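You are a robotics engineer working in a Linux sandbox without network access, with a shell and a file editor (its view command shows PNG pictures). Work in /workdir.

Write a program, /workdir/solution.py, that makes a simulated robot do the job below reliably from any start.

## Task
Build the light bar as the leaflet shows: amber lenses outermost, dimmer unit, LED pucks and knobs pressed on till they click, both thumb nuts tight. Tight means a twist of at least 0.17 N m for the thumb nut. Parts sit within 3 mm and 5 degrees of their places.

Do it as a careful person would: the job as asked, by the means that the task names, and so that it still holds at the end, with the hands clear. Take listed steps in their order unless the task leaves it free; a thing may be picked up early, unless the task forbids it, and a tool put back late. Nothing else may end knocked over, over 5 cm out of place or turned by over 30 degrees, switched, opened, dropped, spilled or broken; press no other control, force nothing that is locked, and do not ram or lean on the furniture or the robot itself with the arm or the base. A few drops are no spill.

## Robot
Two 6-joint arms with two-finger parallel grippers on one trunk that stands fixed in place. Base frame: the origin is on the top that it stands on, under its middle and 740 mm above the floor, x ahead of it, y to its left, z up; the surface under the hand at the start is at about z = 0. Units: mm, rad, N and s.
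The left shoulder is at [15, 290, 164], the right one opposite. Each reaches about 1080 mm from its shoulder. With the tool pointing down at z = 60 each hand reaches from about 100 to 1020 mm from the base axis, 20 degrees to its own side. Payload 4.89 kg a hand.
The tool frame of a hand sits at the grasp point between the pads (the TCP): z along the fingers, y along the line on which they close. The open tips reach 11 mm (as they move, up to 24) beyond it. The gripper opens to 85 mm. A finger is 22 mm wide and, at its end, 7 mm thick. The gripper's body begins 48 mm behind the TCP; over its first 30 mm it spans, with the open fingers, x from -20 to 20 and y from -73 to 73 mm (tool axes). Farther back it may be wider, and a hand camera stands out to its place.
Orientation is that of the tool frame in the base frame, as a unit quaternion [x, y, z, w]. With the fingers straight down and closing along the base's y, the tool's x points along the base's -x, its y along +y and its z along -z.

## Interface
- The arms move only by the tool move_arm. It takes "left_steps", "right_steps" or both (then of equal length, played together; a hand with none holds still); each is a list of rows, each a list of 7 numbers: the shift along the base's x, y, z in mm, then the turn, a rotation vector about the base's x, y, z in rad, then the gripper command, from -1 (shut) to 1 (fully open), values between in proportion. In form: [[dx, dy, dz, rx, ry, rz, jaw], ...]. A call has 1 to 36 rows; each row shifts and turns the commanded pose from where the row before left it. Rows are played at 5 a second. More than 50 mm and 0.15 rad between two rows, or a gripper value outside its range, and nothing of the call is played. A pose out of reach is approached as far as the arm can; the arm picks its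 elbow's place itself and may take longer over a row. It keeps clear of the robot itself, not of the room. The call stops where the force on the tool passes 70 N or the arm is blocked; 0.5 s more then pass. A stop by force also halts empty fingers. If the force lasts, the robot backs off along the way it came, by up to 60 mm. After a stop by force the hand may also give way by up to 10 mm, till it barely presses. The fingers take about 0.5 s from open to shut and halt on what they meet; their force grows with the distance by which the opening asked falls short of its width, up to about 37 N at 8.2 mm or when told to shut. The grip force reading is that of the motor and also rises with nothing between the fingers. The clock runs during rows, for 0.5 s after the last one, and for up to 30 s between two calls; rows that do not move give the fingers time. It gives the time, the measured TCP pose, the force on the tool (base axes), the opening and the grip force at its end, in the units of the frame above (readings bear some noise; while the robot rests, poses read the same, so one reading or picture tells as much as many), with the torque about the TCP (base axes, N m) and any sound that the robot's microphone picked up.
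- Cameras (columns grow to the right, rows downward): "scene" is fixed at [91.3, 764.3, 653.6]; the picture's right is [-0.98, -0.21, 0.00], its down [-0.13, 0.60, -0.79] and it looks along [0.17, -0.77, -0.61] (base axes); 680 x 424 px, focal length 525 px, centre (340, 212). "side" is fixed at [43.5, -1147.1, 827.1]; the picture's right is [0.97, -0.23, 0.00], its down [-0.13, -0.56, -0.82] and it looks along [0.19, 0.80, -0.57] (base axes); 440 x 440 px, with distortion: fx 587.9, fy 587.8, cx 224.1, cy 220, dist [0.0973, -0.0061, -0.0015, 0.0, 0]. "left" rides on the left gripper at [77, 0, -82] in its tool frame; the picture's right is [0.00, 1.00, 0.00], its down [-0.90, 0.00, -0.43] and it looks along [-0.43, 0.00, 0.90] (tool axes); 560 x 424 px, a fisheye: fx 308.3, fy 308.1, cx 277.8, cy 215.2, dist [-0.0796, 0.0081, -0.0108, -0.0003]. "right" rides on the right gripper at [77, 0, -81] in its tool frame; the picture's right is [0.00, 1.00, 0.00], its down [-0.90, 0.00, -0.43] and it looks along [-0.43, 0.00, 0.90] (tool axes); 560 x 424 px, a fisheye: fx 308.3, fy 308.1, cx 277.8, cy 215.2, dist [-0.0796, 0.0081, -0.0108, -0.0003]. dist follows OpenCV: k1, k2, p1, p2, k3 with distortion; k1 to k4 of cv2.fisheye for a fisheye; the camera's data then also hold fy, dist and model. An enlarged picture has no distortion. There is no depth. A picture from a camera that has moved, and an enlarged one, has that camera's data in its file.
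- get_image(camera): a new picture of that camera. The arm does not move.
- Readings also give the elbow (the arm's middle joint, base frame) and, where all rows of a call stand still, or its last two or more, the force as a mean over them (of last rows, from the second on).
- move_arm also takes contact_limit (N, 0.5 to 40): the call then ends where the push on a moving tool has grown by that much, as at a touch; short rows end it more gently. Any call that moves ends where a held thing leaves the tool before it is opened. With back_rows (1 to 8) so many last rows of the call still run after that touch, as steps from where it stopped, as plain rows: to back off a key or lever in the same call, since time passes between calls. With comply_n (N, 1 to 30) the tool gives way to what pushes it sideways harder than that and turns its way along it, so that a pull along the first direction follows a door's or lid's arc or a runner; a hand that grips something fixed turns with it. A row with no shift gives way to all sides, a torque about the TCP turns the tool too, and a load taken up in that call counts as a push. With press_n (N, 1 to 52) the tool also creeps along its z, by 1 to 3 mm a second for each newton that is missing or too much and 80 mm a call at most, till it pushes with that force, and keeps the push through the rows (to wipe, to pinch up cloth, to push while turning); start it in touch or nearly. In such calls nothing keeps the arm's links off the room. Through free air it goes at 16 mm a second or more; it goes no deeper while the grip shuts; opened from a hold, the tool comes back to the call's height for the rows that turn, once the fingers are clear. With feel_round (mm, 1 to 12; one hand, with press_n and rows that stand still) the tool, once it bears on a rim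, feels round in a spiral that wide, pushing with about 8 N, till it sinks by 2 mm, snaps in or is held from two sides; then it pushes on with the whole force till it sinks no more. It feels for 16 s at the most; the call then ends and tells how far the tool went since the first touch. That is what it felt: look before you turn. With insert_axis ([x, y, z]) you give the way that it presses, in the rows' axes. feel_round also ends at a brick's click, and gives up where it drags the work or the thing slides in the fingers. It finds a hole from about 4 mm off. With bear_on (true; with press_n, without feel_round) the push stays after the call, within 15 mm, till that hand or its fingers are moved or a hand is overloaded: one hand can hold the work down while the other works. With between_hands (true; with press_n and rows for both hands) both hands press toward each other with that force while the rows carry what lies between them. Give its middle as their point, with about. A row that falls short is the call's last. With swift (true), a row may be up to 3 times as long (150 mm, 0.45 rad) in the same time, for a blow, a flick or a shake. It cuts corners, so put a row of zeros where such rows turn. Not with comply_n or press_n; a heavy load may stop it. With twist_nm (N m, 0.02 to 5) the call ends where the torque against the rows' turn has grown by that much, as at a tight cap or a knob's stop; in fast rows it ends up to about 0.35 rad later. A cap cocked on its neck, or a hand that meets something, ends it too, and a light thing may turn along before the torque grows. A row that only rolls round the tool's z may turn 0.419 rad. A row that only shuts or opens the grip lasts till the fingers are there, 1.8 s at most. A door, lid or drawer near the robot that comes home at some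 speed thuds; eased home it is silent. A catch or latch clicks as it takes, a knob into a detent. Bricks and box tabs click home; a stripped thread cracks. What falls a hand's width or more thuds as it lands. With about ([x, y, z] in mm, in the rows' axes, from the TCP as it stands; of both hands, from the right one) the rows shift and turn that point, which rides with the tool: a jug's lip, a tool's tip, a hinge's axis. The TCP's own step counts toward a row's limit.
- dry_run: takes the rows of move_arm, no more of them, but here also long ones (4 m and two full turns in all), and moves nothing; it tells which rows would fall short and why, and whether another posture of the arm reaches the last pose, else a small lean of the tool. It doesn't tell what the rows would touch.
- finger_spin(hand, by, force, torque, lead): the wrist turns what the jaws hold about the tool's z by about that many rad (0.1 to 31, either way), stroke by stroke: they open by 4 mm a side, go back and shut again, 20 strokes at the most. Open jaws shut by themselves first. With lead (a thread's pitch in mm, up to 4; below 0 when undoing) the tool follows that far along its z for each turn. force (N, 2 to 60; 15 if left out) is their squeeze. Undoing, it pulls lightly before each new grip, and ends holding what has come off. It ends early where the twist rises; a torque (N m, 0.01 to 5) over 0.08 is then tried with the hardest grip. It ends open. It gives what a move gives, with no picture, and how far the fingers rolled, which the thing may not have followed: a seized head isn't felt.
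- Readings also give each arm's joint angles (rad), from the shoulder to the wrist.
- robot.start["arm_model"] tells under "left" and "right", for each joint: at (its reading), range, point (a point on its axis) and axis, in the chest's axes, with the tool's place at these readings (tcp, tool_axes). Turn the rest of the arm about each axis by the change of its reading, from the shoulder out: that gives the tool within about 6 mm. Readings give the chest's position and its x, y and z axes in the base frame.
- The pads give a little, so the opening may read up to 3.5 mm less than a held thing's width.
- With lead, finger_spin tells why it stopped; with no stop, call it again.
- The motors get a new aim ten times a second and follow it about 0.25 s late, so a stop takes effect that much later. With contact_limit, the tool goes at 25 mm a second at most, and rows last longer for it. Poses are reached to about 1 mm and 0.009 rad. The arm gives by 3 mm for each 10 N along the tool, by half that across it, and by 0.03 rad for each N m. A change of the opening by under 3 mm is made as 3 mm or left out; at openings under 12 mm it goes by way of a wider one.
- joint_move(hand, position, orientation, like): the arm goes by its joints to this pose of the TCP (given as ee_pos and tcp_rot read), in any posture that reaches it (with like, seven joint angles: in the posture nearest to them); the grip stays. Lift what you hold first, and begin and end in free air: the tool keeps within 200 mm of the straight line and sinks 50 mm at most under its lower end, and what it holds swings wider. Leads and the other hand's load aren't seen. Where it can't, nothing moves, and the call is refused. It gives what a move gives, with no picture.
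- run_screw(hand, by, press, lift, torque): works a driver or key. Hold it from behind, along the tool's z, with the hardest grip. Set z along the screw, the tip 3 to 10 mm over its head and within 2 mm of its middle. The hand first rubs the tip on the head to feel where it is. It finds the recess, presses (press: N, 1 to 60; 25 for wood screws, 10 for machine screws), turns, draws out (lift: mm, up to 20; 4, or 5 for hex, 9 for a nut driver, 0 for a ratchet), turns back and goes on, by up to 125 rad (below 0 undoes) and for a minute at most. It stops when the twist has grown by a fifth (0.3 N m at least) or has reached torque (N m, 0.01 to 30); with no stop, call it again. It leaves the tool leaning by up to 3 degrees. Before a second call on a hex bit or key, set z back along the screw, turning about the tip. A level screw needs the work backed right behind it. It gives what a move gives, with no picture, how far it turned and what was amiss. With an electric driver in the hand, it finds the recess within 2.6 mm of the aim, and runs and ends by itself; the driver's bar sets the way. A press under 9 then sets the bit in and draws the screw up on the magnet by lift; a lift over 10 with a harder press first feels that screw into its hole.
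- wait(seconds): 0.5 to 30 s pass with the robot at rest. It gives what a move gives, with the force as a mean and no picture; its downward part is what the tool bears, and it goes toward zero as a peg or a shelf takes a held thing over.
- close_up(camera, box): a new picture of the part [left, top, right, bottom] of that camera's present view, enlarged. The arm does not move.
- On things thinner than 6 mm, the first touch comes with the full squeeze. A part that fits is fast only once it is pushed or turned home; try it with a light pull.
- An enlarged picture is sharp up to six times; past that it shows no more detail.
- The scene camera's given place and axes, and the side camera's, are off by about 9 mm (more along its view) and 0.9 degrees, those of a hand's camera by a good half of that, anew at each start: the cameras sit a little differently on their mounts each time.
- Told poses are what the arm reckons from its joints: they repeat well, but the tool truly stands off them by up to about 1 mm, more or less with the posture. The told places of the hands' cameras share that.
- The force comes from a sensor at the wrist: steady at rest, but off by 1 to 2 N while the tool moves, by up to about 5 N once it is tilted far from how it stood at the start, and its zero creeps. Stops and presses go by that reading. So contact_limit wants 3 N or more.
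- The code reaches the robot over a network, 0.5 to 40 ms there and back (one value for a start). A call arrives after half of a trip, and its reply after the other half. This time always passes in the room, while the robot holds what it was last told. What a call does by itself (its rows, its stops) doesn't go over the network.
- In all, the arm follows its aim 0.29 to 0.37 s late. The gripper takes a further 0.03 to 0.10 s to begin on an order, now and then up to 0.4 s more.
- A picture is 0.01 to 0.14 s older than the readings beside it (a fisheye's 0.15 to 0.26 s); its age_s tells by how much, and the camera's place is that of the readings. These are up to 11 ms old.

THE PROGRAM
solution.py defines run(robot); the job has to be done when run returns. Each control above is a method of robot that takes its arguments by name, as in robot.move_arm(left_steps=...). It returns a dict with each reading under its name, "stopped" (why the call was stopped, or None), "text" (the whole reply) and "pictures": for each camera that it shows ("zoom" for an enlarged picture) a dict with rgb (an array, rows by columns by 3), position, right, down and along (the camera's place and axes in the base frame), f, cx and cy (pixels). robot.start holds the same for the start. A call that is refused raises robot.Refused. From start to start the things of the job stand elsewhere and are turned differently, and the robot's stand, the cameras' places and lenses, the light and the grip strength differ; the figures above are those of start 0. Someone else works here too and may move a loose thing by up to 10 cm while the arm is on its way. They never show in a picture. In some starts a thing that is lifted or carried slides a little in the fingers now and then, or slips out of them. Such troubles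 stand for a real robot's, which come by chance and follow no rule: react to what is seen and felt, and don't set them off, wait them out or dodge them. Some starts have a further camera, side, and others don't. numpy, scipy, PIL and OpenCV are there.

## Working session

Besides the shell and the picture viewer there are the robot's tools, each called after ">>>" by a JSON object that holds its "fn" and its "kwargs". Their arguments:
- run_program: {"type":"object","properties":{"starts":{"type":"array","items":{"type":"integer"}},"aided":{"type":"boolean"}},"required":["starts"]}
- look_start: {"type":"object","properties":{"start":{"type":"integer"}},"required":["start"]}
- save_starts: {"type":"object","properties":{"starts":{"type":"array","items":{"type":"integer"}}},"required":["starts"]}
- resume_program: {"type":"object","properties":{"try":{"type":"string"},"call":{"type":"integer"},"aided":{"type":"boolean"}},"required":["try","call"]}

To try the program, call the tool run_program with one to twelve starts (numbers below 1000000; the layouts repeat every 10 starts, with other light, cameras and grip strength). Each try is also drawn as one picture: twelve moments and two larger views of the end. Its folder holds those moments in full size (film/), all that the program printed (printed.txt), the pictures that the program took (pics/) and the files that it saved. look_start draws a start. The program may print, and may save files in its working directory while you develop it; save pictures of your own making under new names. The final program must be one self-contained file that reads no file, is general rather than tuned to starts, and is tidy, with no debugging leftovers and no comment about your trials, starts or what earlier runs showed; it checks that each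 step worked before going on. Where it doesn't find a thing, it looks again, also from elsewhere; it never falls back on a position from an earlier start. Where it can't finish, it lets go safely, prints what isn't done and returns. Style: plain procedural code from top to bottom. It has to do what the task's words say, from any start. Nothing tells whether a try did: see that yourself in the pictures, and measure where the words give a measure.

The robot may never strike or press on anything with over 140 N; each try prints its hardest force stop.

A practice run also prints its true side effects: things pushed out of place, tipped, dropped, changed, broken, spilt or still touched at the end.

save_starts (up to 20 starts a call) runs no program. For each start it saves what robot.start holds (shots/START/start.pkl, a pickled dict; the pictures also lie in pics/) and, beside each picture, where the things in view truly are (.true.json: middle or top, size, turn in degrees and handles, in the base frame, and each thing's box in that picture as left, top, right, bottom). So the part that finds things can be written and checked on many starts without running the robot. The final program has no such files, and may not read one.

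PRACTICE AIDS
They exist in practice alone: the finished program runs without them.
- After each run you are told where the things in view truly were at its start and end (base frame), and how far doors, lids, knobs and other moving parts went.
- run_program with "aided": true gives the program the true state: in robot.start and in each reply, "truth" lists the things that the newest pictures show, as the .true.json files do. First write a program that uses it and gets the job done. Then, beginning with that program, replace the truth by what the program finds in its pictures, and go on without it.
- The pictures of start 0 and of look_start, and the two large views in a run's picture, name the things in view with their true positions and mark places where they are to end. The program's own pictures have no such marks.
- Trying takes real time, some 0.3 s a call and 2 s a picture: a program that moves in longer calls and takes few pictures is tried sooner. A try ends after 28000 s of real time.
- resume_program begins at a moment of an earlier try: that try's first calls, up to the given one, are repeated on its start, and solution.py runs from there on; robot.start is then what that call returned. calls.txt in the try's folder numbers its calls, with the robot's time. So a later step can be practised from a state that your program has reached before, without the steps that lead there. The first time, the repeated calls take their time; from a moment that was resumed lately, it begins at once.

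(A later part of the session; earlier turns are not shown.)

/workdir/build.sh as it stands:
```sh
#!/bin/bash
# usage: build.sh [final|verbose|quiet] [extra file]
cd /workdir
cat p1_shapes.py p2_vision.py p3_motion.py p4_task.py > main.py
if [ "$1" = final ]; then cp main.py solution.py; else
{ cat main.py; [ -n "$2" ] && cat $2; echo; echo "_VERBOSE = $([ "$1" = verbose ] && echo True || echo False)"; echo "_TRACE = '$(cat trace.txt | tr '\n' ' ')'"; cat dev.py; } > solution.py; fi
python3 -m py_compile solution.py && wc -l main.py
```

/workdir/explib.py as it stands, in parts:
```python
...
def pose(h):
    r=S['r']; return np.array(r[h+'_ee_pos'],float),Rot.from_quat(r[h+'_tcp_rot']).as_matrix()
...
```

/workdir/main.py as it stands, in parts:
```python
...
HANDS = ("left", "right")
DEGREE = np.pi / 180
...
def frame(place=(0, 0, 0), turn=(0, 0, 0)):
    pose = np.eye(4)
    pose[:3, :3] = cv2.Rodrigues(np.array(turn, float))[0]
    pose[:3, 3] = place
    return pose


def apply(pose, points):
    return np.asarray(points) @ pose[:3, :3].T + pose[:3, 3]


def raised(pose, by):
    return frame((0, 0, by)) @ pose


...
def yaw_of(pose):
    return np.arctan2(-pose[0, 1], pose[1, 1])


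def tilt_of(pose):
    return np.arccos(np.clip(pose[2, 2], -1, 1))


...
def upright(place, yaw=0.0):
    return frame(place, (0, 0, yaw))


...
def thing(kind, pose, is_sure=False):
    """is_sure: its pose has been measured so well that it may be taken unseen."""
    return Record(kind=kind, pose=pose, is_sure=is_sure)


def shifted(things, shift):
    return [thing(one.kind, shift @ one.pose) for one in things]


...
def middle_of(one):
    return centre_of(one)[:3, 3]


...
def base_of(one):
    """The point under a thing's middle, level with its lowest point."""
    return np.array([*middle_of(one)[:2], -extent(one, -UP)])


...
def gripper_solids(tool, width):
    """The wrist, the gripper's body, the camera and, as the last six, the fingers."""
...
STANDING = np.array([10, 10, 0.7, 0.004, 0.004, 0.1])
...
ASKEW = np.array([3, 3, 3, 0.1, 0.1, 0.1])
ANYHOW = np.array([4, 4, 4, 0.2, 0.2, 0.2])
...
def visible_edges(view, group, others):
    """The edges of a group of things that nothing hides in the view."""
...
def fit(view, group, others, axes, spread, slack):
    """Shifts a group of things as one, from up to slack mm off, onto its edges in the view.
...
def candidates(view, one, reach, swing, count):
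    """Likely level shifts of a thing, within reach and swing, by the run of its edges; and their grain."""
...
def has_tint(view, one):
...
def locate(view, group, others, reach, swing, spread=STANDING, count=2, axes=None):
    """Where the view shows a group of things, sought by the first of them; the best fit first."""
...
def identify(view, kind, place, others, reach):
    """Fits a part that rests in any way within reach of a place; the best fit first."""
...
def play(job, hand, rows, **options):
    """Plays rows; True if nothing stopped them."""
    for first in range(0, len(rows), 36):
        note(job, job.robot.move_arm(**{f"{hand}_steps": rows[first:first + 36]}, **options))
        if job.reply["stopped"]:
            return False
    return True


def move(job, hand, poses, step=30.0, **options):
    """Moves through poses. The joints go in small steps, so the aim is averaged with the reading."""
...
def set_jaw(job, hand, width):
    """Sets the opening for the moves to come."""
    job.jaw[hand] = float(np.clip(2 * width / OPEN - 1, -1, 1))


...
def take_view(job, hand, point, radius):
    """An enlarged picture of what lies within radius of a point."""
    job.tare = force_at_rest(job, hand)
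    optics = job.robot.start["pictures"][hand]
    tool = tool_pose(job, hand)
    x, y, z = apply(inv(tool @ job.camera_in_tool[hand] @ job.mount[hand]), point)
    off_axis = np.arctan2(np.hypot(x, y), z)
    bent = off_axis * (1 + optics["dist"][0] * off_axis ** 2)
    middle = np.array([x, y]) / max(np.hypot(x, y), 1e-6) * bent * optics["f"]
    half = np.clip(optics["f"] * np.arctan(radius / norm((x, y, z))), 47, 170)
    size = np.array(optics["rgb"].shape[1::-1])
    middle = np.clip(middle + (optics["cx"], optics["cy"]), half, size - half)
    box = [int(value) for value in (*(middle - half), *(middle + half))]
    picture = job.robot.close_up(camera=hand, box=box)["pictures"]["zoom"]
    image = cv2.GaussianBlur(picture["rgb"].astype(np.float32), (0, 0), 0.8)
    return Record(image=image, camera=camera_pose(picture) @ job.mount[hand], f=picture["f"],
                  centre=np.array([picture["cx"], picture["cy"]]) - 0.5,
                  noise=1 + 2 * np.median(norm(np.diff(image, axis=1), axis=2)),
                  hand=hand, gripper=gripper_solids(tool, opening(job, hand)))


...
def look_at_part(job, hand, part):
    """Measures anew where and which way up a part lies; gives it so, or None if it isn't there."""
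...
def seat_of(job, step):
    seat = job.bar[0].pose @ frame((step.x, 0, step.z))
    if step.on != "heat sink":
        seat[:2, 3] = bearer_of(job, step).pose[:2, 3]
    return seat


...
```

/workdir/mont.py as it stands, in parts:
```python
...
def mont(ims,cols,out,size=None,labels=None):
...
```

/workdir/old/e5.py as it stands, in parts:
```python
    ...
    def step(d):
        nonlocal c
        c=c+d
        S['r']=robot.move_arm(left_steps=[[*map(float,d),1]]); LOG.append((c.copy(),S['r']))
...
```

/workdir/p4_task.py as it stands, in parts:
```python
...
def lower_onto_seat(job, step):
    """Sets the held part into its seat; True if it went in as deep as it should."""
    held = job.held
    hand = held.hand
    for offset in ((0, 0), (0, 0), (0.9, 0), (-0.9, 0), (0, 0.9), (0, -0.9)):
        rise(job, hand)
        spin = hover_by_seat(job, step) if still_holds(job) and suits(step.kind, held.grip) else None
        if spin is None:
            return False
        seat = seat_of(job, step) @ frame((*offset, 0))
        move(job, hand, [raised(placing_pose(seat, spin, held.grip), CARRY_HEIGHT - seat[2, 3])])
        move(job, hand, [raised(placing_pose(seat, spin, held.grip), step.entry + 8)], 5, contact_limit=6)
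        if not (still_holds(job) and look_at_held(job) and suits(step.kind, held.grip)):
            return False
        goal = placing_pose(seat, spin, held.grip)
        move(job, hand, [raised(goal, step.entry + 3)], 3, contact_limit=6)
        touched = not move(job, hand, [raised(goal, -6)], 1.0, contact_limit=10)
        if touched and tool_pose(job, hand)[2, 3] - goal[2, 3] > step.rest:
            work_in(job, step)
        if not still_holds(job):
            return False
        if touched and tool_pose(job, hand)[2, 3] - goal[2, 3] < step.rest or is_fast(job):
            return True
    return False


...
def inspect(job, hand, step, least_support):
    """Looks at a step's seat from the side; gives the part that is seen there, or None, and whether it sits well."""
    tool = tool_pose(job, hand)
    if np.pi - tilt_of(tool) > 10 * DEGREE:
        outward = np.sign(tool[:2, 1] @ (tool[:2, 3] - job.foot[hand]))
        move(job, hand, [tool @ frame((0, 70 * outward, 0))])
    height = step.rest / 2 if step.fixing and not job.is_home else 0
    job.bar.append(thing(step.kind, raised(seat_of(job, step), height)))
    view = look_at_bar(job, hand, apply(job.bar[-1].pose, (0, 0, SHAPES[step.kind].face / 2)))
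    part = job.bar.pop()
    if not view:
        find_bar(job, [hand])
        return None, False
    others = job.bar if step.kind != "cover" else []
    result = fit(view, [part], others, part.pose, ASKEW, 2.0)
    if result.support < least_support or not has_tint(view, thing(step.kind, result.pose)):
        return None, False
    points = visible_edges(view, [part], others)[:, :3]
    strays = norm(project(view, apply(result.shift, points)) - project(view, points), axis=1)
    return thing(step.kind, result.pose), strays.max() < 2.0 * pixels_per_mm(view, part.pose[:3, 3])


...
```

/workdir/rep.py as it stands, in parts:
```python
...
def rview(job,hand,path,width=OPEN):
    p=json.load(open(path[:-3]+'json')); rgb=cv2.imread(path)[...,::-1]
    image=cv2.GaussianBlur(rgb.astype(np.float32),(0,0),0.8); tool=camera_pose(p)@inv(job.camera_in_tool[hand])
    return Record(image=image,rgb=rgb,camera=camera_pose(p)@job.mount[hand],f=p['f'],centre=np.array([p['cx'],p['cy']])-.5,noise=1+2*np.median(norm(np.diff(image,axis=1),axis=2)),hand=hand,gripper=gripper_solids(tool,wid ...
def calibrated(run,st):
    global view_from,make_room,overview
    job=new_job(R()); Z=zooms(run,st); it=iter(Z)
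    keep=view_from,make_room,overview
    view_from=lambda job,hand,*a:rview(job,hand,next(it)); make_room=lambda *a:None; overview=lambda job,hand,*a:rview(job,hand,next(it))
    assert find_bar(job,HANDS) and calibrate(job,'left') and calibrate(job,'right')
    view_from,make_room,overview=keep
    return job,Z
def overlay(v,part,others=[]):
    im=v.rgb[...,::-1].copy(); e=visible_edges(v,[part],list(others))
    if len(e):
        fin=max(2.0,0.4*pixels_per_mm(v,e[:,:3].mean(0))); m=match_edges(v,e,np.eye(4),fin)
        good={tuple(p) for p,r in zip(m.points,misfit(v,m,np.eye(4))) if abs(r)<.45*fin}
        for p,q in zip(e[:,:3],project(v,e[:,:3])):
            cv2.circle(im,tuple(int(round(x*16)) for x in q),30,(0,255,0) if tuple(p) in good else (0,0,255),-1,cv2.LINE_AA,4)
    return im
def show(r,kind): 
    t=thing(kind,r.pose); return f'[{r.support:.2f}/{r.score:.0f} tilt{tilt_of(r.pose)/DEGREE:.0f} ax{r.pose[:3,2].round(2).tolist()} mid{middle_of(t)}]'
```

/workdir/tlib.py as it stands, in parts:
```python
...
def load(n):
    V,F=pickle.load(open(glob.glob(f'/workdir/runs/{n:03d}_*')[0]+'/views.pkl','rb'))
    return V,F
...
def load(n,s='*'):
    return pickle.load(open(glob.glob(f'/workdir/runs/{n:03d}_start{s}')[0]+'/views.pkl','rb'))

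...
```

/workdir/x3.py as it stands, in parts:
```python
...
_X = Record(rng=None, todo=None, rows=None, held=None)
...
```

View /workdir/v/b.png

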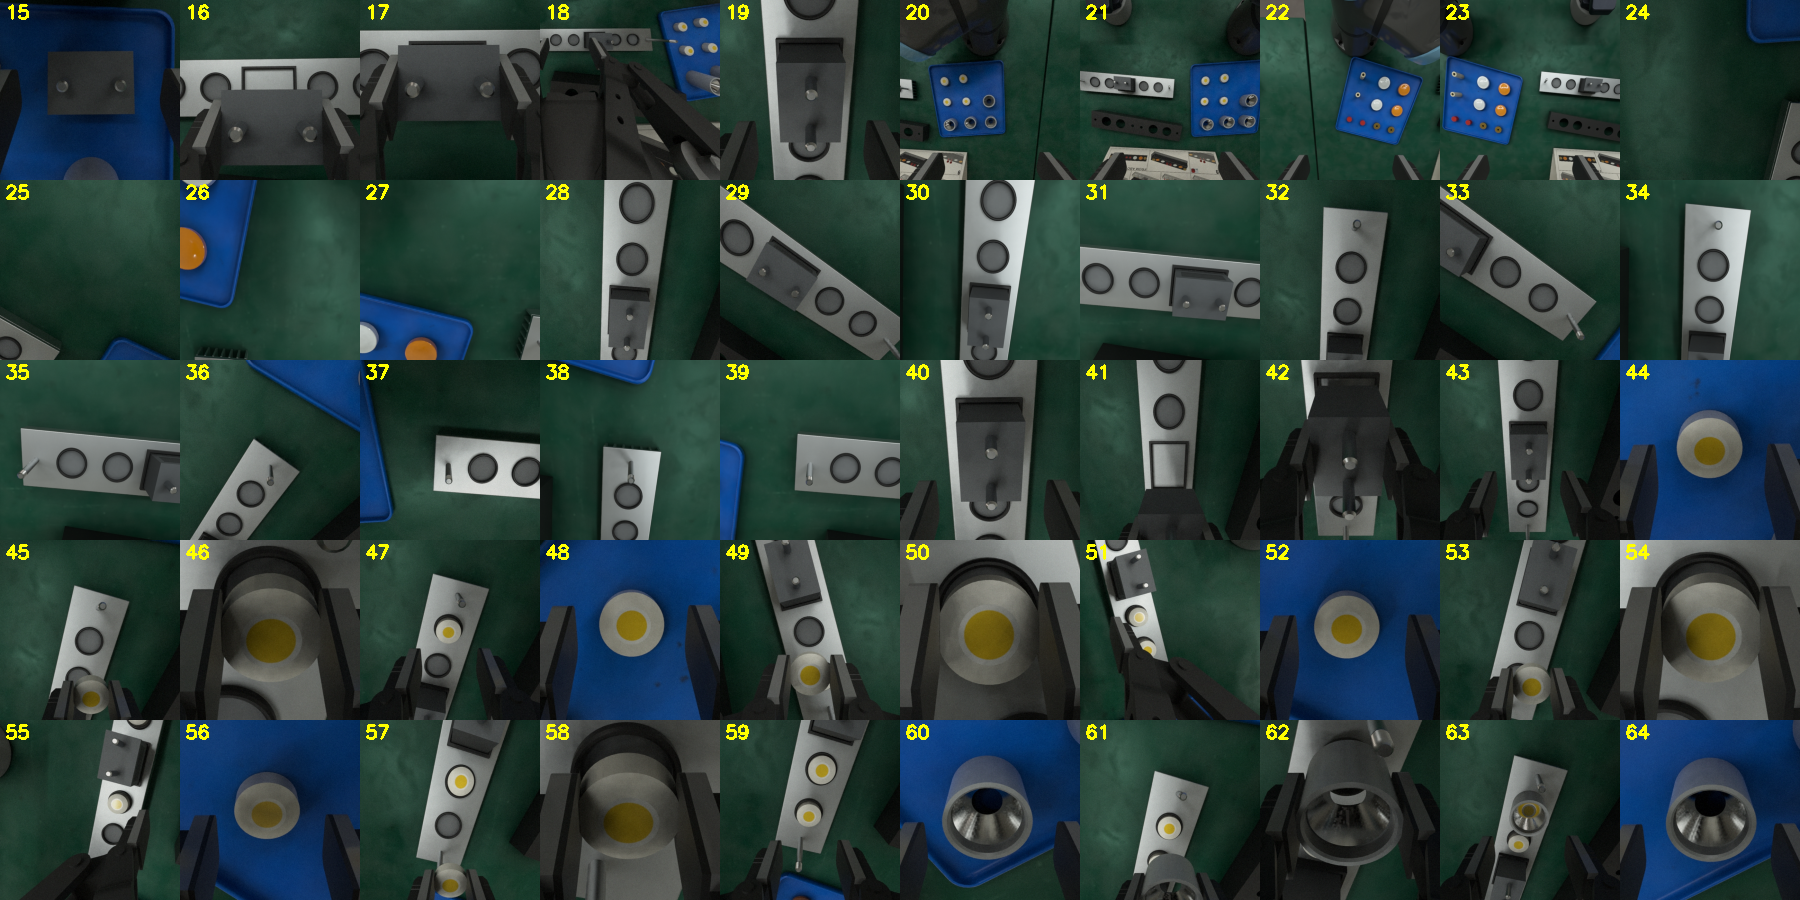

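View /workdir/v/c.png

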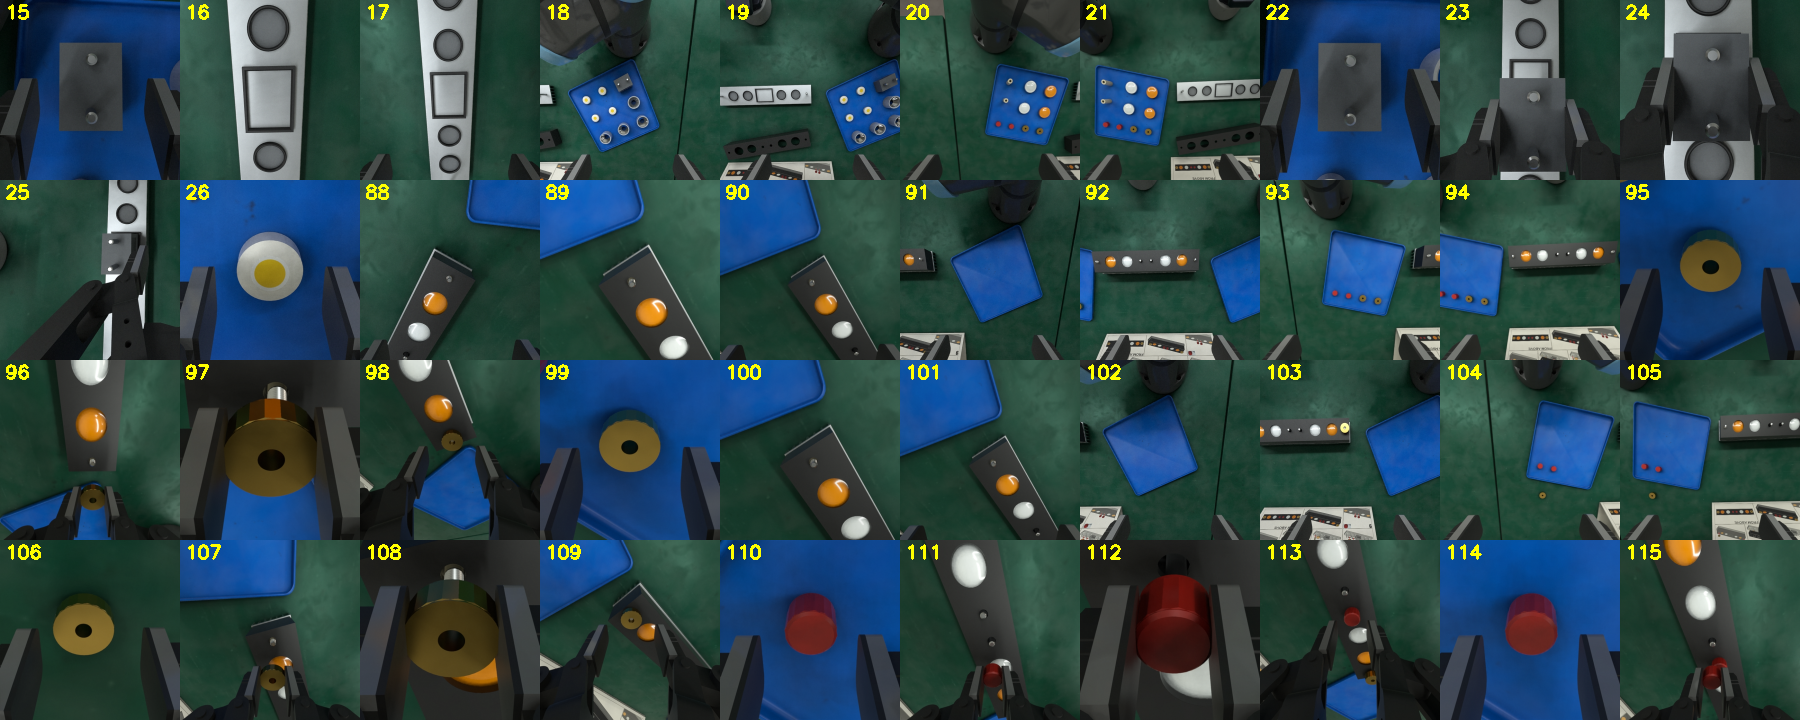

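View /workdir/v/a.png

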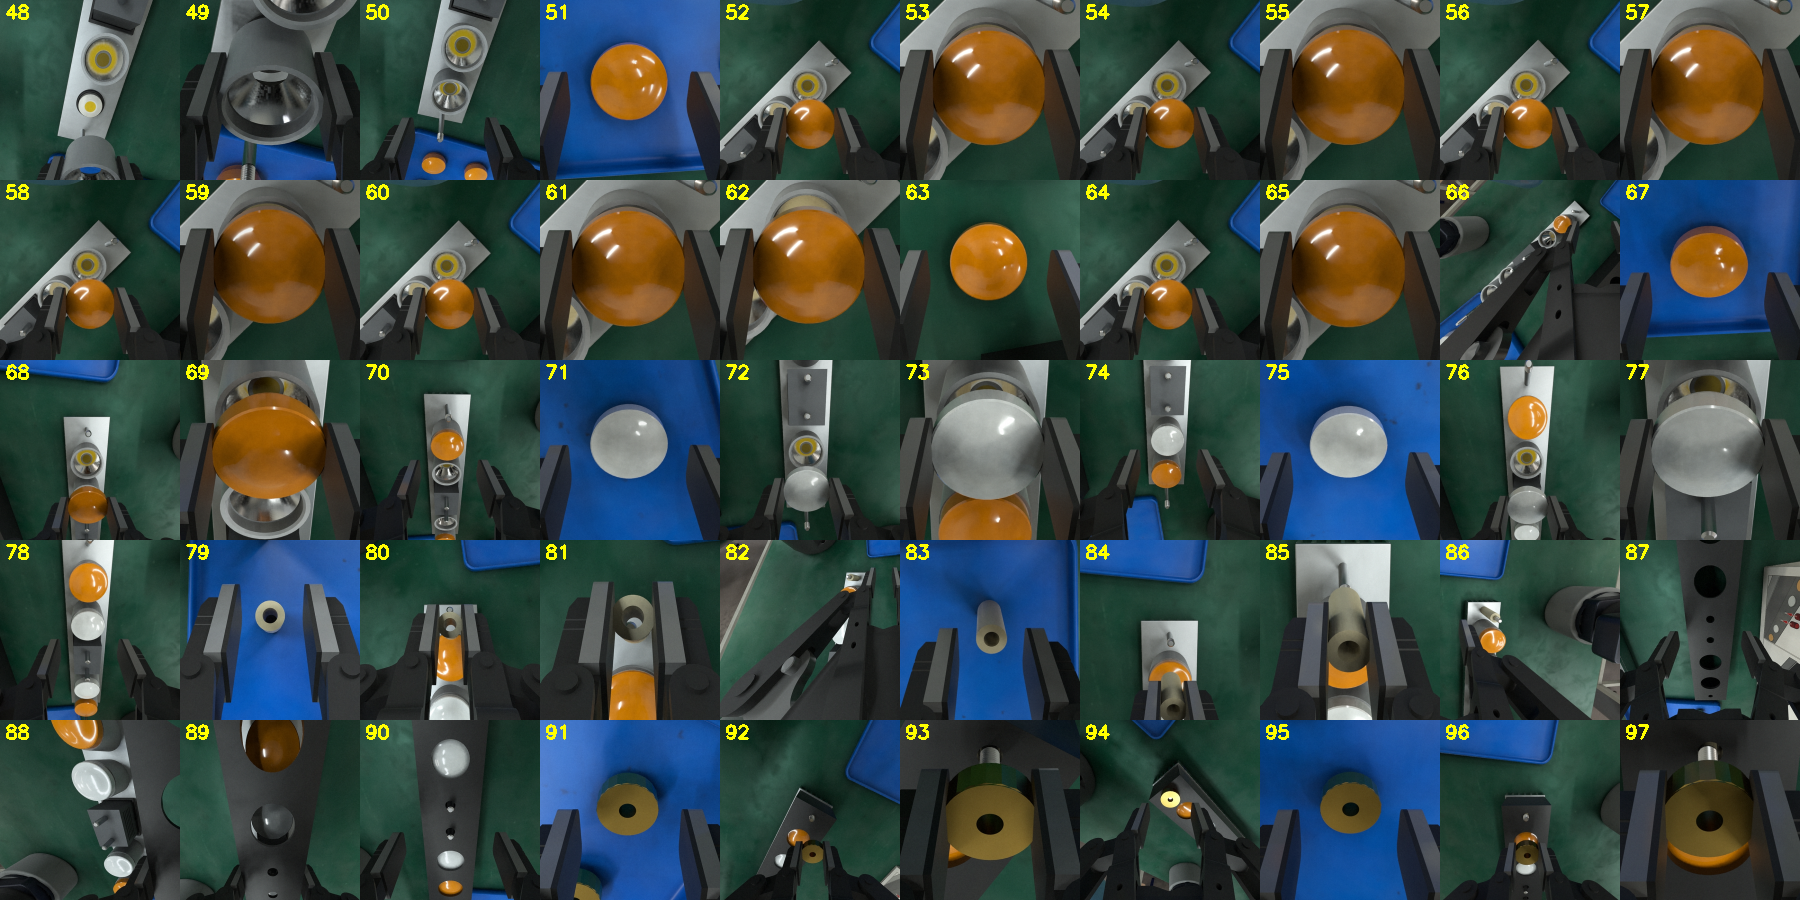

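```bash
cd /workdir && python3 summ.py 30 f 111 | grep -E "amber|opal|sleeve" | cut -c1-700; awk '/> install.*amber lens/{n++} n==1' runs/030_start111/log.txt | grep -vE "^ *[<>] (look_at|hover|plan)" | cut -c1-200 | head -50; for r in runs/0{2[4-9],30}_start*1; do [ -f $r/log.txt ] && python3 summ.py $(echo $r | cut -c6-8 | sed 's/^0//') f ${r##*start} | grep -E "amber" | head -1 | cut -c1-260; done
```

```text
  amber lens@104.0       #327 R22 bar0.87 ref[0.88 -0.0 -0.2] held[v53 0.93 x-0.5 z0.4 r-0.0] p0.5 RETRY(h=-0.7) bar0.89 ref[0.89 0.1 -0.1] held[v55 0.92 x0.1 z-0.1 r-0.1] p0.6 RETRY(h=-0.3) bar0.88 ref[0.87 0.0 -0.1] held[v57 0.92 x-0.1 z0.3 r0.0] p0.4 RETRY(h=-0.5) bar0.79 ref[0.90 0.0 -0.0] held[v59 0.90 x0.1 z-0.2 r0.1] h=0.0 bar0.81 insp[v60 0.76 -1.4 -0.8 -1.5]
  amber lens@-104.0      #475 R0 bar0.90 ref[0.94 0.0 -0.1] held[v63 0.80 x0.0 z0.7 r-0.2] h=-0.2 bar0.90 insp[v64 0.95 0.5 -0.0 -0.8]
  opal lens@56.0         #498 R7 bar0.87 ref[0.93 -0.2 -0.0] held[v67 0.89 x-0.1 z0.9 r-0.0] h=-0.3 bar0.80 insp[v68 0.98 0.1 -0.1 -0.3]
  opal lens@-56.0        #533 R0 bar0.86 ref[0.94 0.0 -0.1] held[v71 0.77 x-0.2 z1.0 r-0.1] h=-0.4 bar0.89 insp[v72 0.96 0.3 -0.1 -0.4]
  spacer sleeve@141.0    #556 R22 spa[0.13 -0.9 0.5] h=-5.1 LOWERFAIL held[v74 0.95 x0.1 z0.2 r0.1] SETDOWN[379, -74, 0, 75, 0] L0 RETRY(h=-5.4) bar0.70 peg[0.71 0.5 0.1] held[v77 0.94 x0.1 z-0.6 r0.1] h=0.0 bar0.70 insp[v78 0.86 -0.4 -0.1 -0.2]
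  spacer sleeve@-141.0   #839 R7 bar0.86 peg[0.60 0.1 -0.1] held[v81 0.93 x-0.7 z1.0 r-0.3] h=0.1 bar0.85 insp[v82 0.97 -0.1 0.1 -0.1]
> install  amber lens@104.0 #327 real484
  > pick  amber lens[256.2, -151.91, 4.4, 90.0, 0.0] amber lens@104.0 #327 real484
      fit v51 amber lens 1 sup 0.96/78 [-0.12 -0.04 -0.32] [0.04 0.01 0.  ] res 0.06
      fit v51 amber lens 1 sup 0.26/74 [ 1.89  0.45 -0.25] [0.   0.02 0.  ] res 0.52
      ident v51 amber lens [0.96/71 t0 [ 256.2 -151.2    4. ]] [0.80/48 t18 [ 256.4 -151.3   -0.2]]
    err done [ 0.58 -0.18 -0.42] [-0.46  1.74 -6.  ] F [0.6, -0.4, 1.2]
  < pick None HELD
  > lower_onto_seat  amber lens@104.0 #384 real510
        fit v52 heat sink 14 sup 0.87/290 [ 0.11 -1.22  0.73] [ 0.17 -0.01  0.06] res 0.39
      fit v52 reflector cup 1 sup 0.88/106 [-0.01 -0.2  -0.  ] [ 0.01 -0.01  0.  ] res 0.30
      fit v53 amber lens 1 sup 0.93/71 [-0.54 -1.36  0.38] [ 0.04 -0.03  0.  ] res 0.17
    err done [0.53 0.25 0.23] [0.79 0.03 5.07] F [0.7, 0.6, 1.3]
    err done [0.23 0.55 5.33] [ 0.64 -1.21 -4.22] F [-0.3, -0.8, 8.2]
    > is_fast  #404 real519
    < is_fast False pull 0.5
        fit v54 heat sink 14 sup 0.89/293 [-0.06  0.02  0.59] [ 0.17 -0.06  0.03] res 0.27
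      fit v54 reflector cup 1 sup 0.89/109 [ 0.07 -0.09 -0.  ] [ 0.01 -0.01  0.  ] res 0.29
      fit v55 amber lens 1 sup 0.92/72 [ 0.09  0.26 -0.15] [-0.05 -0.11  0.  ] res 0.14
    err done [0.35 0.16 0.05] [-0.59 -1.65  2.45] F [0.5, 0.9, 0.8]
    err done [0.35 0.16 5.65] [ 2.38 -0.89  4.04] F [-0.4, -1.2, 10.7]
    > is_fast  #426 real530
    < is_fast False pull 0.6
        fit v56 heat sink 14 sup 0.88/294 [-0.1   0.04  0.33] [0.13 0.   0.04] res 0.28
      fit v56 reflector cup 1 sup 0.87/110 [ 0.02 -0.06 -0.  ] [ 0.01 -0.01 -0.  ] res 0.26
      fit v57 amber lens 1 sup 0.92/72 [-0.09 -0.46  0.35] [-0.04  0.01 -0.  ] res 0.13
    err done [-0.5  -0.26 -0.24] [-2.25  6.85 -8.68] F [0.8, 0.6, 0.9]
    err done [-0.3   0.04  5.46] [ 1.25 -0.44  3.42] F [-0.2, -0.7, 8.3]
    > is_fast  #448 real541
    < is_fast False pull 0.4
        fit v58 heat sink 14 sup 0.79/293 [0.04 0.37 0.15] [-0.07 -0.03  0.  ] res 0.24
      fit v58 reflector cup 1 sup 0.90/110 [ 0.04 -0.01 -0.  ] [ 0. -0. -0.] res 0.18
      fit v59 amber lens 1 sup 0.77/70 [0.85 0.32 0.3 ] [ 0.   -5.68 -0.  ] res 0.62
      fit v59 amber lens 1 sup 0.90/72 [ 0.06 -0.03 -0.16] [-0.04  0.14  0.  ] res 0.14
      fit v59 amber lens 1 sup 0.73/48 [-0.87  0.05  1.97] [-0.   -5.26 -0.  ] res 0.75
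      fit v59 amber lens 1 sup 0.88/75 [ 2.16 -0.26  0.66] [ -0.06 -11.74   0.  ] res 0.18
      fit v59 amber lens 1 sup 0.81/64 [-1.71 -0.5   0.44] [-0.    0.94 -0.  ] res 0.62
      fit v59 amber lens 1 sup 0.46/100 [ 0.95 -0.37 -1.66] [-0.06 -0.18  0.  ] res 0.98
      fit v59 amber lens 1 sup 0.92/72 [ 2.41  0.18 -3.53] [-0.04  0.18 -0.  ] res 0.15
      fit v59 amber lens 1 sup 0.69/49 [ 2.54 -0.03 -0.61] [ 0.   -6.21 -0.  ] res 1.03
      fit v59 amber lens 1 sup 0.87/76 [ 5.79  0.44 -1.98] [ -0.02 -11.87  -0.  ] res 0.16
      fit v59 amber lens 1 sup 0.74/66 [ 1.86  0.4  -2.3 ] [-0.09  1.21 -0.  ] res 0.57
      fit v59 amber lens 1 sup 0.40/102 [ 2.37 -0.29 -3.6 ] [-0.02 -0.11 -0.  ] res 1.58
      fit v59 amber lens 1 sup 0.92/73 [ 3.72  0.5  -7.31] [-0.06  0.19 -0.  ] res 0.15
      fit v59 amber lens 1 sup 0.84/49 [ 1.43 -0.09 -5.41] [-0.11  7.52  0.  ] res 0.53
      fit v59 amber lens 1 sup 0.49/78 [-0.7  -0.52  0.46] [ 0.17  0.61 -0.  ] res 0.63
      fit v59 amber lens 1 sup 0.77/66 [ 4.14  0.58 -5.65] [ 0.    1.07 -0.  ] res 0.68
      fit v59 amber lens 1 sup 0.49/104 [ 1.59 -0.3   1.52] [  0.28 -11.29  -0.  ] res 0.95
      fit v59 amber lens 1 sup 0.32/75 [-1.01  0.71  5.03] [ 0.04 -5.79  0.  ] res 1.42
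      fit v59 amber lens 1 sup 0.35/46 [ 0.49 -0.27 -0.96] [ 0.01 -0.22  0.  ] res 1.28
      fit v59 amber lens 1 sup 0.51/78 [ 1.64  0.23 -2.66] [ 0.28  0.23 -0.  ] res 0.78
  amber lens@104.0       #327 R22 bar0.87 ref[0.88 -0.0 -0.2] held[v53 0.93 x-0.5 z0.4 r-0.0] p0.5 RETRY(h=-0.7) bar0.89 ref[0.89 0.1 -0.1] held[v55 0.92 x0.1 z-0.1 r-0.1] p0.6 RETRY(h=-0.3) bar0.88 ref[0.87 0.0 -0.1] held[v57 0.92 x-0.1 z0.3 r0.0] p0.4 RETRY(
```

```bash
cd /workdir && cat > t37.py <<'E'
exec(open('rep.py').read())
job,Z=calibrated(34,149); step=job.steps[0]; kind=step.kind
print(job.bar[0].pose[:3,3])
ims=[]
for h in HANDS:
    v=rview(job,h,Z[19],48); r=fit(v,job.bar+[thing(kind,seat_of(job,step))],[],upright(seat_of(job,step)[:3,3]),STANDING,2.5); print(h,r.support,apply(r.shift,seat_of(job,step)[:3,3]))
part=thing(kind,seat_of(job,step))
v=rview(job,'left',Z[18],62); r=fit(v,[part],job.bar,part.pose,ASKEW,2.0); print('insp',show(r,kind),len(visible_edges(v,[part],job.bar)),'seat',middle_of(part))
ims.append(overlay(v,thing(kind,r.pose),job.bar)); believed=thing(kind,r.pose)
for i,w in ((19,48),(40,48)):
  for h in HANDS:
    v=rview(job,h,Z[i],w)
    print(i,h,'stand',[show(x,kind) for x in locate(v,[believed],job.bar,8,0.1)],'any',[show(x,kind) for x in locate(v,[believed],job.bar,8,0.1,ANYHOW)])
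    rs=identify(v,kind,base_of(part),job.bar,12); print('   id',[show(x,kind) for x in rs[:2]])
  v=rview(job,'left',Z[i],w); r=fit(v,[part],job.bar,part.pose,ASKEW,2.0); print('  direct',show(r,kind)); ims.append(overlay(v,thing(kind,r.pose),job.bar))
mont(ims,3,'v/a.png',600,['18','19','40'])
E
python3 t37.py
```

```text
[226.8  21.1   0. ]
left 0.756838905775076 [227.   21.3  24.7]
right 0.32577903682719545 [228.9  23.5  26.1]
insp [0.81/69 tilt3 ax[-0.01, -0.06, 1.0] mid[226.9  21.2  45. ]] 113 seat [226.8  21.1  43. ]
19 left stand [] any []
   id ['[0.82/112 tilt1 ax[0.0, -0.01, 1.0] mid[227.3  21.4  44.2]]', '[0.82/112 tilt1 ax[0.0, -0.01, 1.0] mid[227.3  21.4  44.2]]']
19 right stand [] any []
   id ['[0.64/39 tilt90 ax[-0.08, -1.0, 0.0] mid[231.7  34.5  52.1]]', '[0.61/29 tilt90 ax[-0.08, -1.0, 0.0] mid[231.9  34.4  52. ]]']
  direct [0.82/112 tilt1 ax[0.0, -0.01, 1.0] mid[227.3  21.4  44.2]]
40 left stand [] any []
   id ['[0.83/114 tilt1 ax[0.0, -0.01, 1.0] mid[227.5  21.2  44.7]]', '[0.83/114 tilt1 ax[0.0, -0.01, 1.0] mid[227.5  21.2  44.7]]']
40 right stand [] any []
   id ['[0.62/33 tilt90 ax[-0.08, -1.0, 0.0] mid[231.9  34.2  52.8]]']
  direct [0.82/112 tilt1 ax[0.0, -0.01, 1.0] mid[227.5  21.2  44.7]]
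```

View /workdir/v/a.png

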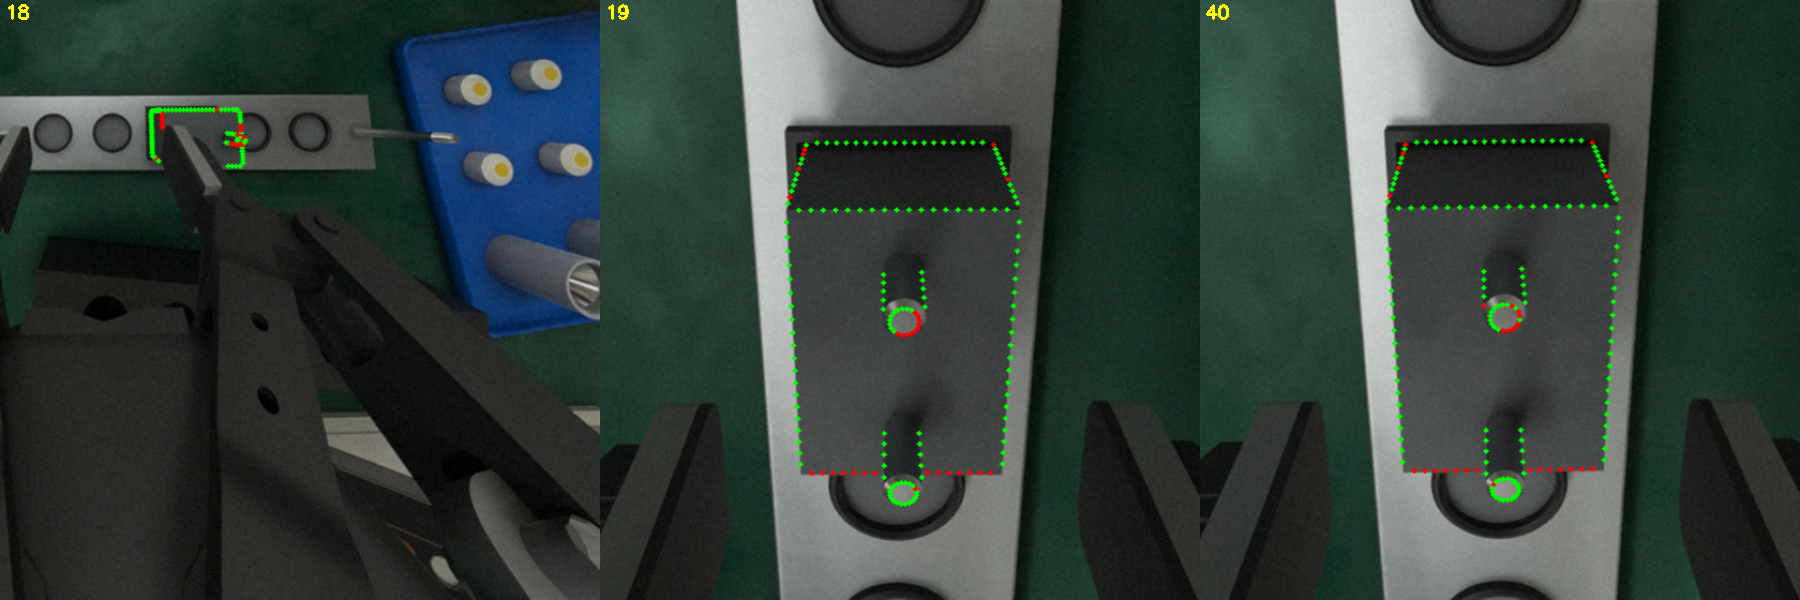

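```bash
cd /workdir && grep -v dry_run runs/034_start149/calls.txt | awk '$4=="close_up"{n++} n>=17 && n<=21 || n>=41 && n<=45 {printf "%s:%s:%s ", $1,$2,$4}' | sed 's/move_arm/m/g; s/close_up/CU\n/g'; cat >> t37.py <<'E'
take_view=lambda *a:rview(job,'left',Z[19],48)
print(look_at_part(job,'left',believed)); v=take_view()
print(base_of(believed),[show(x,kind) for x in identify(v,kind,base_of(believed),job.bar,12)[:3]])
sh,cell=candidates(v,believed,8,0.1,2); print(cell,[(apply(s,middle_of(believed)),yaw_of(s)) for s in sh],[has_tint(v,shifted([believed],s)[0]) for s in sh])
E
python3 t37.py | tail -8
```

```text
112:134.1:CU
 113:135.0:m 114:138.0:m 115:139.1:wait 116:139.1:CU
 117:140.2:m 118:143.2:m 119:144.6:m 120:146.4:m 121:147.7:m 122:148.7:wait 123:148.7:CU
 126:153.2:m 127:154.7:m 128:155.7:wait 129:155.7:CU
 130:171.9:m 131:176.6:m 132:177.6:wait 133:177.6:CU
 134:180.7:m 135:181.7:wait 222:556.2:CU
 223:572.7:m 224:574.1:m 225:575.5:m 226:576.5:wait 227:578.4:m 229:580.2:m 230:581.3:wait 231:581.3:CU
 232:582.2:m 233:585.2:m 234:586.3:wait 235:586.3:CU
 236:588.0:m 237:591.1:m 238:592.5:m 239:594.3:m 240:595.4:wait 241:595.4:CU
 243:597.4:m 244:599.2:m 245:601.2:m 246:604.3:m 247:605.2:m 248:606.8:m 263:611.6:m 264:615.3:m 265:616.3:wait 266:616.3:CU
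 267:622.9:m 268:624.3:m 269:626.3:m 271:629.5:m 272:630.5:wait    id ['[0.62/33 tilt90 ax[-0.08, -1.0, 0.0] mid[231.9  34.2  52.8]]']
  direct [0.82/112 tilt1 ax[0.0, -0.01, 1.0] mid[227.5  21.2  44.7]]
namespace(kind='dimmer unit', pose=array([[  0.1,  -1. ,   0. , 227.2],
       [  1. ,   0.1,  -0. ,  21.6],
       [  0. ,   0. ,   1. ,  25.2],
       [  0. ,   0. ,   0. ,   1. ]]), is_sure=np.True_)
[226.9  21.2  24.4] ['[0.82/112 tilt1 ax[0.0, -0.01, 1.0] mid[227.3  21.4  44.2]]', '[0.82/112 tilt1 ax[0.0, -0.01, 1.0] mid[227.3  21.4  44.2]]', '[0.82/112 tilt1 ax[0.0, -0.01, 1.0] mid[227.3  21.4  44.2]]']
0.4761374555544031 [(array([227.8,  23.2,  45. ]), np.float64(-0.0)), (array([222.1,  23.6,  45. ]), np.float64(-0.033333335071802146))] [np.True_, np.True_]
```

```bash
cd /workdir; for f in x2.py x3.py x4.py; do echo "--- $f"; head -50 $f | cut -c1-200; done; grep -h "^END\|Not done\|built" runs/023_*/printed.txt; grep -c "FORCED\|DROP" runs/023_*/log.txt
```

```text
--- x2.py

def build(job):
    import random, json
    rng = random.Random(int(abs(job.reply["left_ee_pos"][0] * 10)))
    for hand in HANDS:
        park(job, hand)
    find_bar(job, HANDS)
    for hand in HANDS:
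        calibrate(job, hand)
    survey(job)
    order = [s for s in job.steps if s.kind != "cover"]
    todo = list(job.loose)
    for k, step in enumerate(order):
        part = next((p for p in todo if p.kind == step.kind), None)
        if part is None: continue
        todo = without(todo, part)
        step.on = "heat sink"
        if not pick(job, part, step): continue
        hand = job.held.hand
        t = tool_pose(job, hand)
        goal = pointing_down((rng.uniform(250, 400), side_of(hand) * rng.uniform(60, 520), 135), yaw_of(t), rng.choice([0, 35, 50, 55]) * DEGREE)
        if can_reach(job, hand, goal, goal): travel(job, hand, goal)
        open_to(job, hand, 60); job.held = None
    note(job, job.robot.wait(seconds=5))
    truth = {}
    for hand in HANDS:
        for y in (400, 130):
            overview(job, hand, 300, y * side_of(hand))
            r = job.robot.get_image(camera=hand)
            tr = r["truth"]; tr = tr["things"] if isinstance(tr, dict) and "things" in tr else tr
            for t in tr: truth[(t["name"], tuple(round(c / 3) for c in t["centre"]))] = t
    json.dump(list(truth.values()), open("truth.json", "w"))
    for t in truth.values():
        c = np.array(t["centre"], float)
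        if t["size"][0] > 70 or not (100 < c[0] < 470 and abs(c[1]) < 650): continue
        hand = HANDS[int(c[1] < 0)]
        make_room(job, hand)
        b = bearing(job, hand, frame(c))
        for out in (0, 50, 100):
            goal = pointing_down(c + upright((0, 0, 0), b)[:3, 0] * out + (0, 0, 130 - c[2]), b - 1.2 * side_of(hand))
            if can_reach(job, hand, goal, goal):
                travel(job, hand, goal); v = take_view(job, hand, c, 45); _log("TRUTH", v.id, json.dumps(t)); break
--- x3.py

# forced slips for practice: the fingers open for a moment somewhere on a carry
import random as _random
_X = Record(rng=None, todo=None, rows=None, held=None)
_play3 = play
def play(job, hand, rows, **o):
    if _X.rng is None:
        _X.rng = _random.Random(int(abs(job.robot.start["left_ee_pos"][0] * 10)) + int(job.robot.start["pictures"]["left"]["rgb"].sum()))
        _X.todo = {"LED puck", "reflector cup", "amber lens", "opal lens", "spacer sleeve", "thumb nut", "knob"}
        _X.todo |= {k for k in ("dimmer unit", "cover") if _X.rng.random() < 0.4}
        _X.skip = {"LED puck": _X.rng.randrange(4), "reflector cup": _X.rng.randrange(4)}
    h = job.held
    if h and h is not _X.held:
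        _X.held = h; _X.rows = None
        if h.kind in _X.todo:
            _X.skip[h.kind] = _X.skip.get(h.kind, _X.rng.randrange(2) if h.kind not in ("dimmer unit", "cover") else 0) - 1
            if _X.skip[h.kind] < 0: _X.todo.discard(h.kind); _X.rows = _X.rng.randrange(4, 42)
    if h and _X.rows is not None and hand == h.hand:
        if _X.rows < len(rows):
            k = _X.rows; _X.rows = None
            wide = 2 * (h.width + 7) / OPEN - 1
            rows = rows[:k] + [r[:6] + [wide] for r in rows[k:k + 2]] + [[0.0] * 6 + [wide]] * 3 + [[0.0] * 6 + [-1.0]] * 3
            _play3(job, hand, rows, **o)
            _log("DROP" + str(tool_pose(job, hand)[:3, 3].round().astype(int).tolist()).replace(" ", ""))
            return False
        _X.rows -= len(rows)
    return _play3(job, hand, rows, **o)
--- x4.py
def build(job):
    for hand in HANDS: park(job, hand)
    job.held = None
    for hand in HANDS:
        print(hand)
        for y in range(360, -361, -40):
            row = ''
            for x in range(100, 241, 20):
                ok = 0
                for twist in (-90, -45, 0, 45, 90):
                    goal = pointing_down((x, y, 97), 0); goal = pointing_down((x, y, 97), bearing(job, hand, goal) + twist * DEGREE)
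                    r = can_reach(job, hand, raised(goal, 25), goal); ok += r
                    if (x, y) == (120, 40) and not r: print(twist, _D.lastdry[:400])
                row += str(ok) + ' '
            print('%5d' % y, row)
The light bar is built.
END calls 1086 dry 344 views 159 real 3278 bar 25
The light bar is built.
END calls 1600 dry 818 views 159 real 3390 bar 25
The light bar is built.
END calls 1719 dry 526 views 286 real 10275 bar 25
The light bar is built.
END calls 965 dry 361 views 127 real 2766 bar 25
Not done: spacer sleeve, spacer sleeve, cover, thumb nut, thumb nut, knob, knob
END calls 2218 dry 1035 views 297 real 6401 bar 18
Not done: spacer sleeve, spacer sleeve, cover, thumb nut, thumb nut, knob, knob
END calls 3638 dry 1888 views 424 real 13758 bar 18
Not done: cover, thumb nut, thumb nut, knob, knob
END calls 1853 dry 765 views 289 real 9910 bar 20
The light bar is built.
END calls 1218 dry 270 views 209 real 4847 bar 25
runs/023_start70/log.txt:8
runs/023_start71/log.txt:6
runs/023_start72/log.txt:7
runs/023_start73/log.txt:8
runs/023_start74/log.txt:5
runs/023_start75/log.txt:5
runs/023_start76/log.txt:5
runs/023_start78/log.txt:8
```

```bash
cd /workdir && cat > t38.py <<'E'
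exec(open('rep.py').read())
for d in sorted(glob.glob('runs/030_*'))[:8]:
    V,F=pickle.load(open(d+'/views.pkl','rb')); out=[]
    for i,x in enumerate(V):
        if x['by']=='look_at_bar' and not x['held'] and np.pi-tilt_of(x['tool'])>10*DEGREE and len(x['bar'])>3:
            v=Record(**x); v.image=cv2.imdecode(x['png'],1); bar=[thing(*t) for t in x['bar']]
            n=len(visible_edges(v,bar[-1:],bar[:-1])); m=len(visible_edges(v,bar,[]))
            v.gripper=gripper_solids(x['tool'],14); n2=len(visible_edges(v,bar[-1:],bar[:-1])); m2=len(visible_edges(v,bar,[]))
            out.append(f"{bar[-1].kind[:6]}{round(180-tilt_of(x['tool'])/DEGREE)}:{n}>{n2}({m}>{m2})")
    print(d[-3:],*out)
E
python3 t38.py
```

```text
102 dimmer22:151>172(331>352) LED pu23:96>96(419>590)
103 dimmer36:108>120(450>375) LED pu15:96>96(240>274) amber 15:74>83(575>621) opal l23:65>82(549>629) spacer23:77>77(427>430)
105 LED pu15:97>97(244>298) amber 14:70>83(567>591) opal l22:60>77(536>633) spacer31:39>72(382>412)
107 dimmer30:111>150(256>317) LED pu15:97>97(364>414) spacer15:79>79(447>450)
111 amber 23:60>76(308>539)
115 LED pu15:97>97(248>314) amber 15:70>83(259>317) opal l23:60>83(569>648) spacer30:78>78(429>434)
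117 dimmer30:105>152(263>332) LED pu15:96>96(390>449) spacer15:81>81(450>450)
125 LED pu15:97>97(403>441) amber 15:70>83(255>330) opal l22:62>83(553>655) spacer30:77>77(449>454)
```

```bash
cd /workdir && python3 - <<'E'
s=open('p4_task.py').read()
for old,new in (('''        touched = not move(job, hand, [raised(goal, -6)], 1.0, contact_limit=10)
''','''        touched = not move(job, hand, [raised(goal, -9)], 1.0, contact_limit=10)
'''),('''        move(job, hand, [tool @ frame((0, 70 * outward, 0))])
''','''        set_jaw(job, hand, 14)
        move(job, hand, [tool @ frame((0, 70 * outward, 0))])
''')):
    assert s.count(old)==1; s=s.replace(old,new)
open('p4_task.py','w').write(s)
x=open('x3.py').read()
x+='''

import time as _time
_X.t0 = _time.time(); _X.t1 = _X.t0
_install3, _note3 = install, note
def install(job, step):
    _X.t1 = _time.time(); return _install3(job, step)
def note(job, reply):
    if _time.time() - _X.t1 > 1700 or _time.time() - _X.t0 > 5400:
        raise RuntimeError("time cap at " + job.steps[0].kind)
    _note3(job, reply)
'''
open('x7.py','w').write(x)
E
./build.sh quiet x7.py
```

```text
1581 main.py
```

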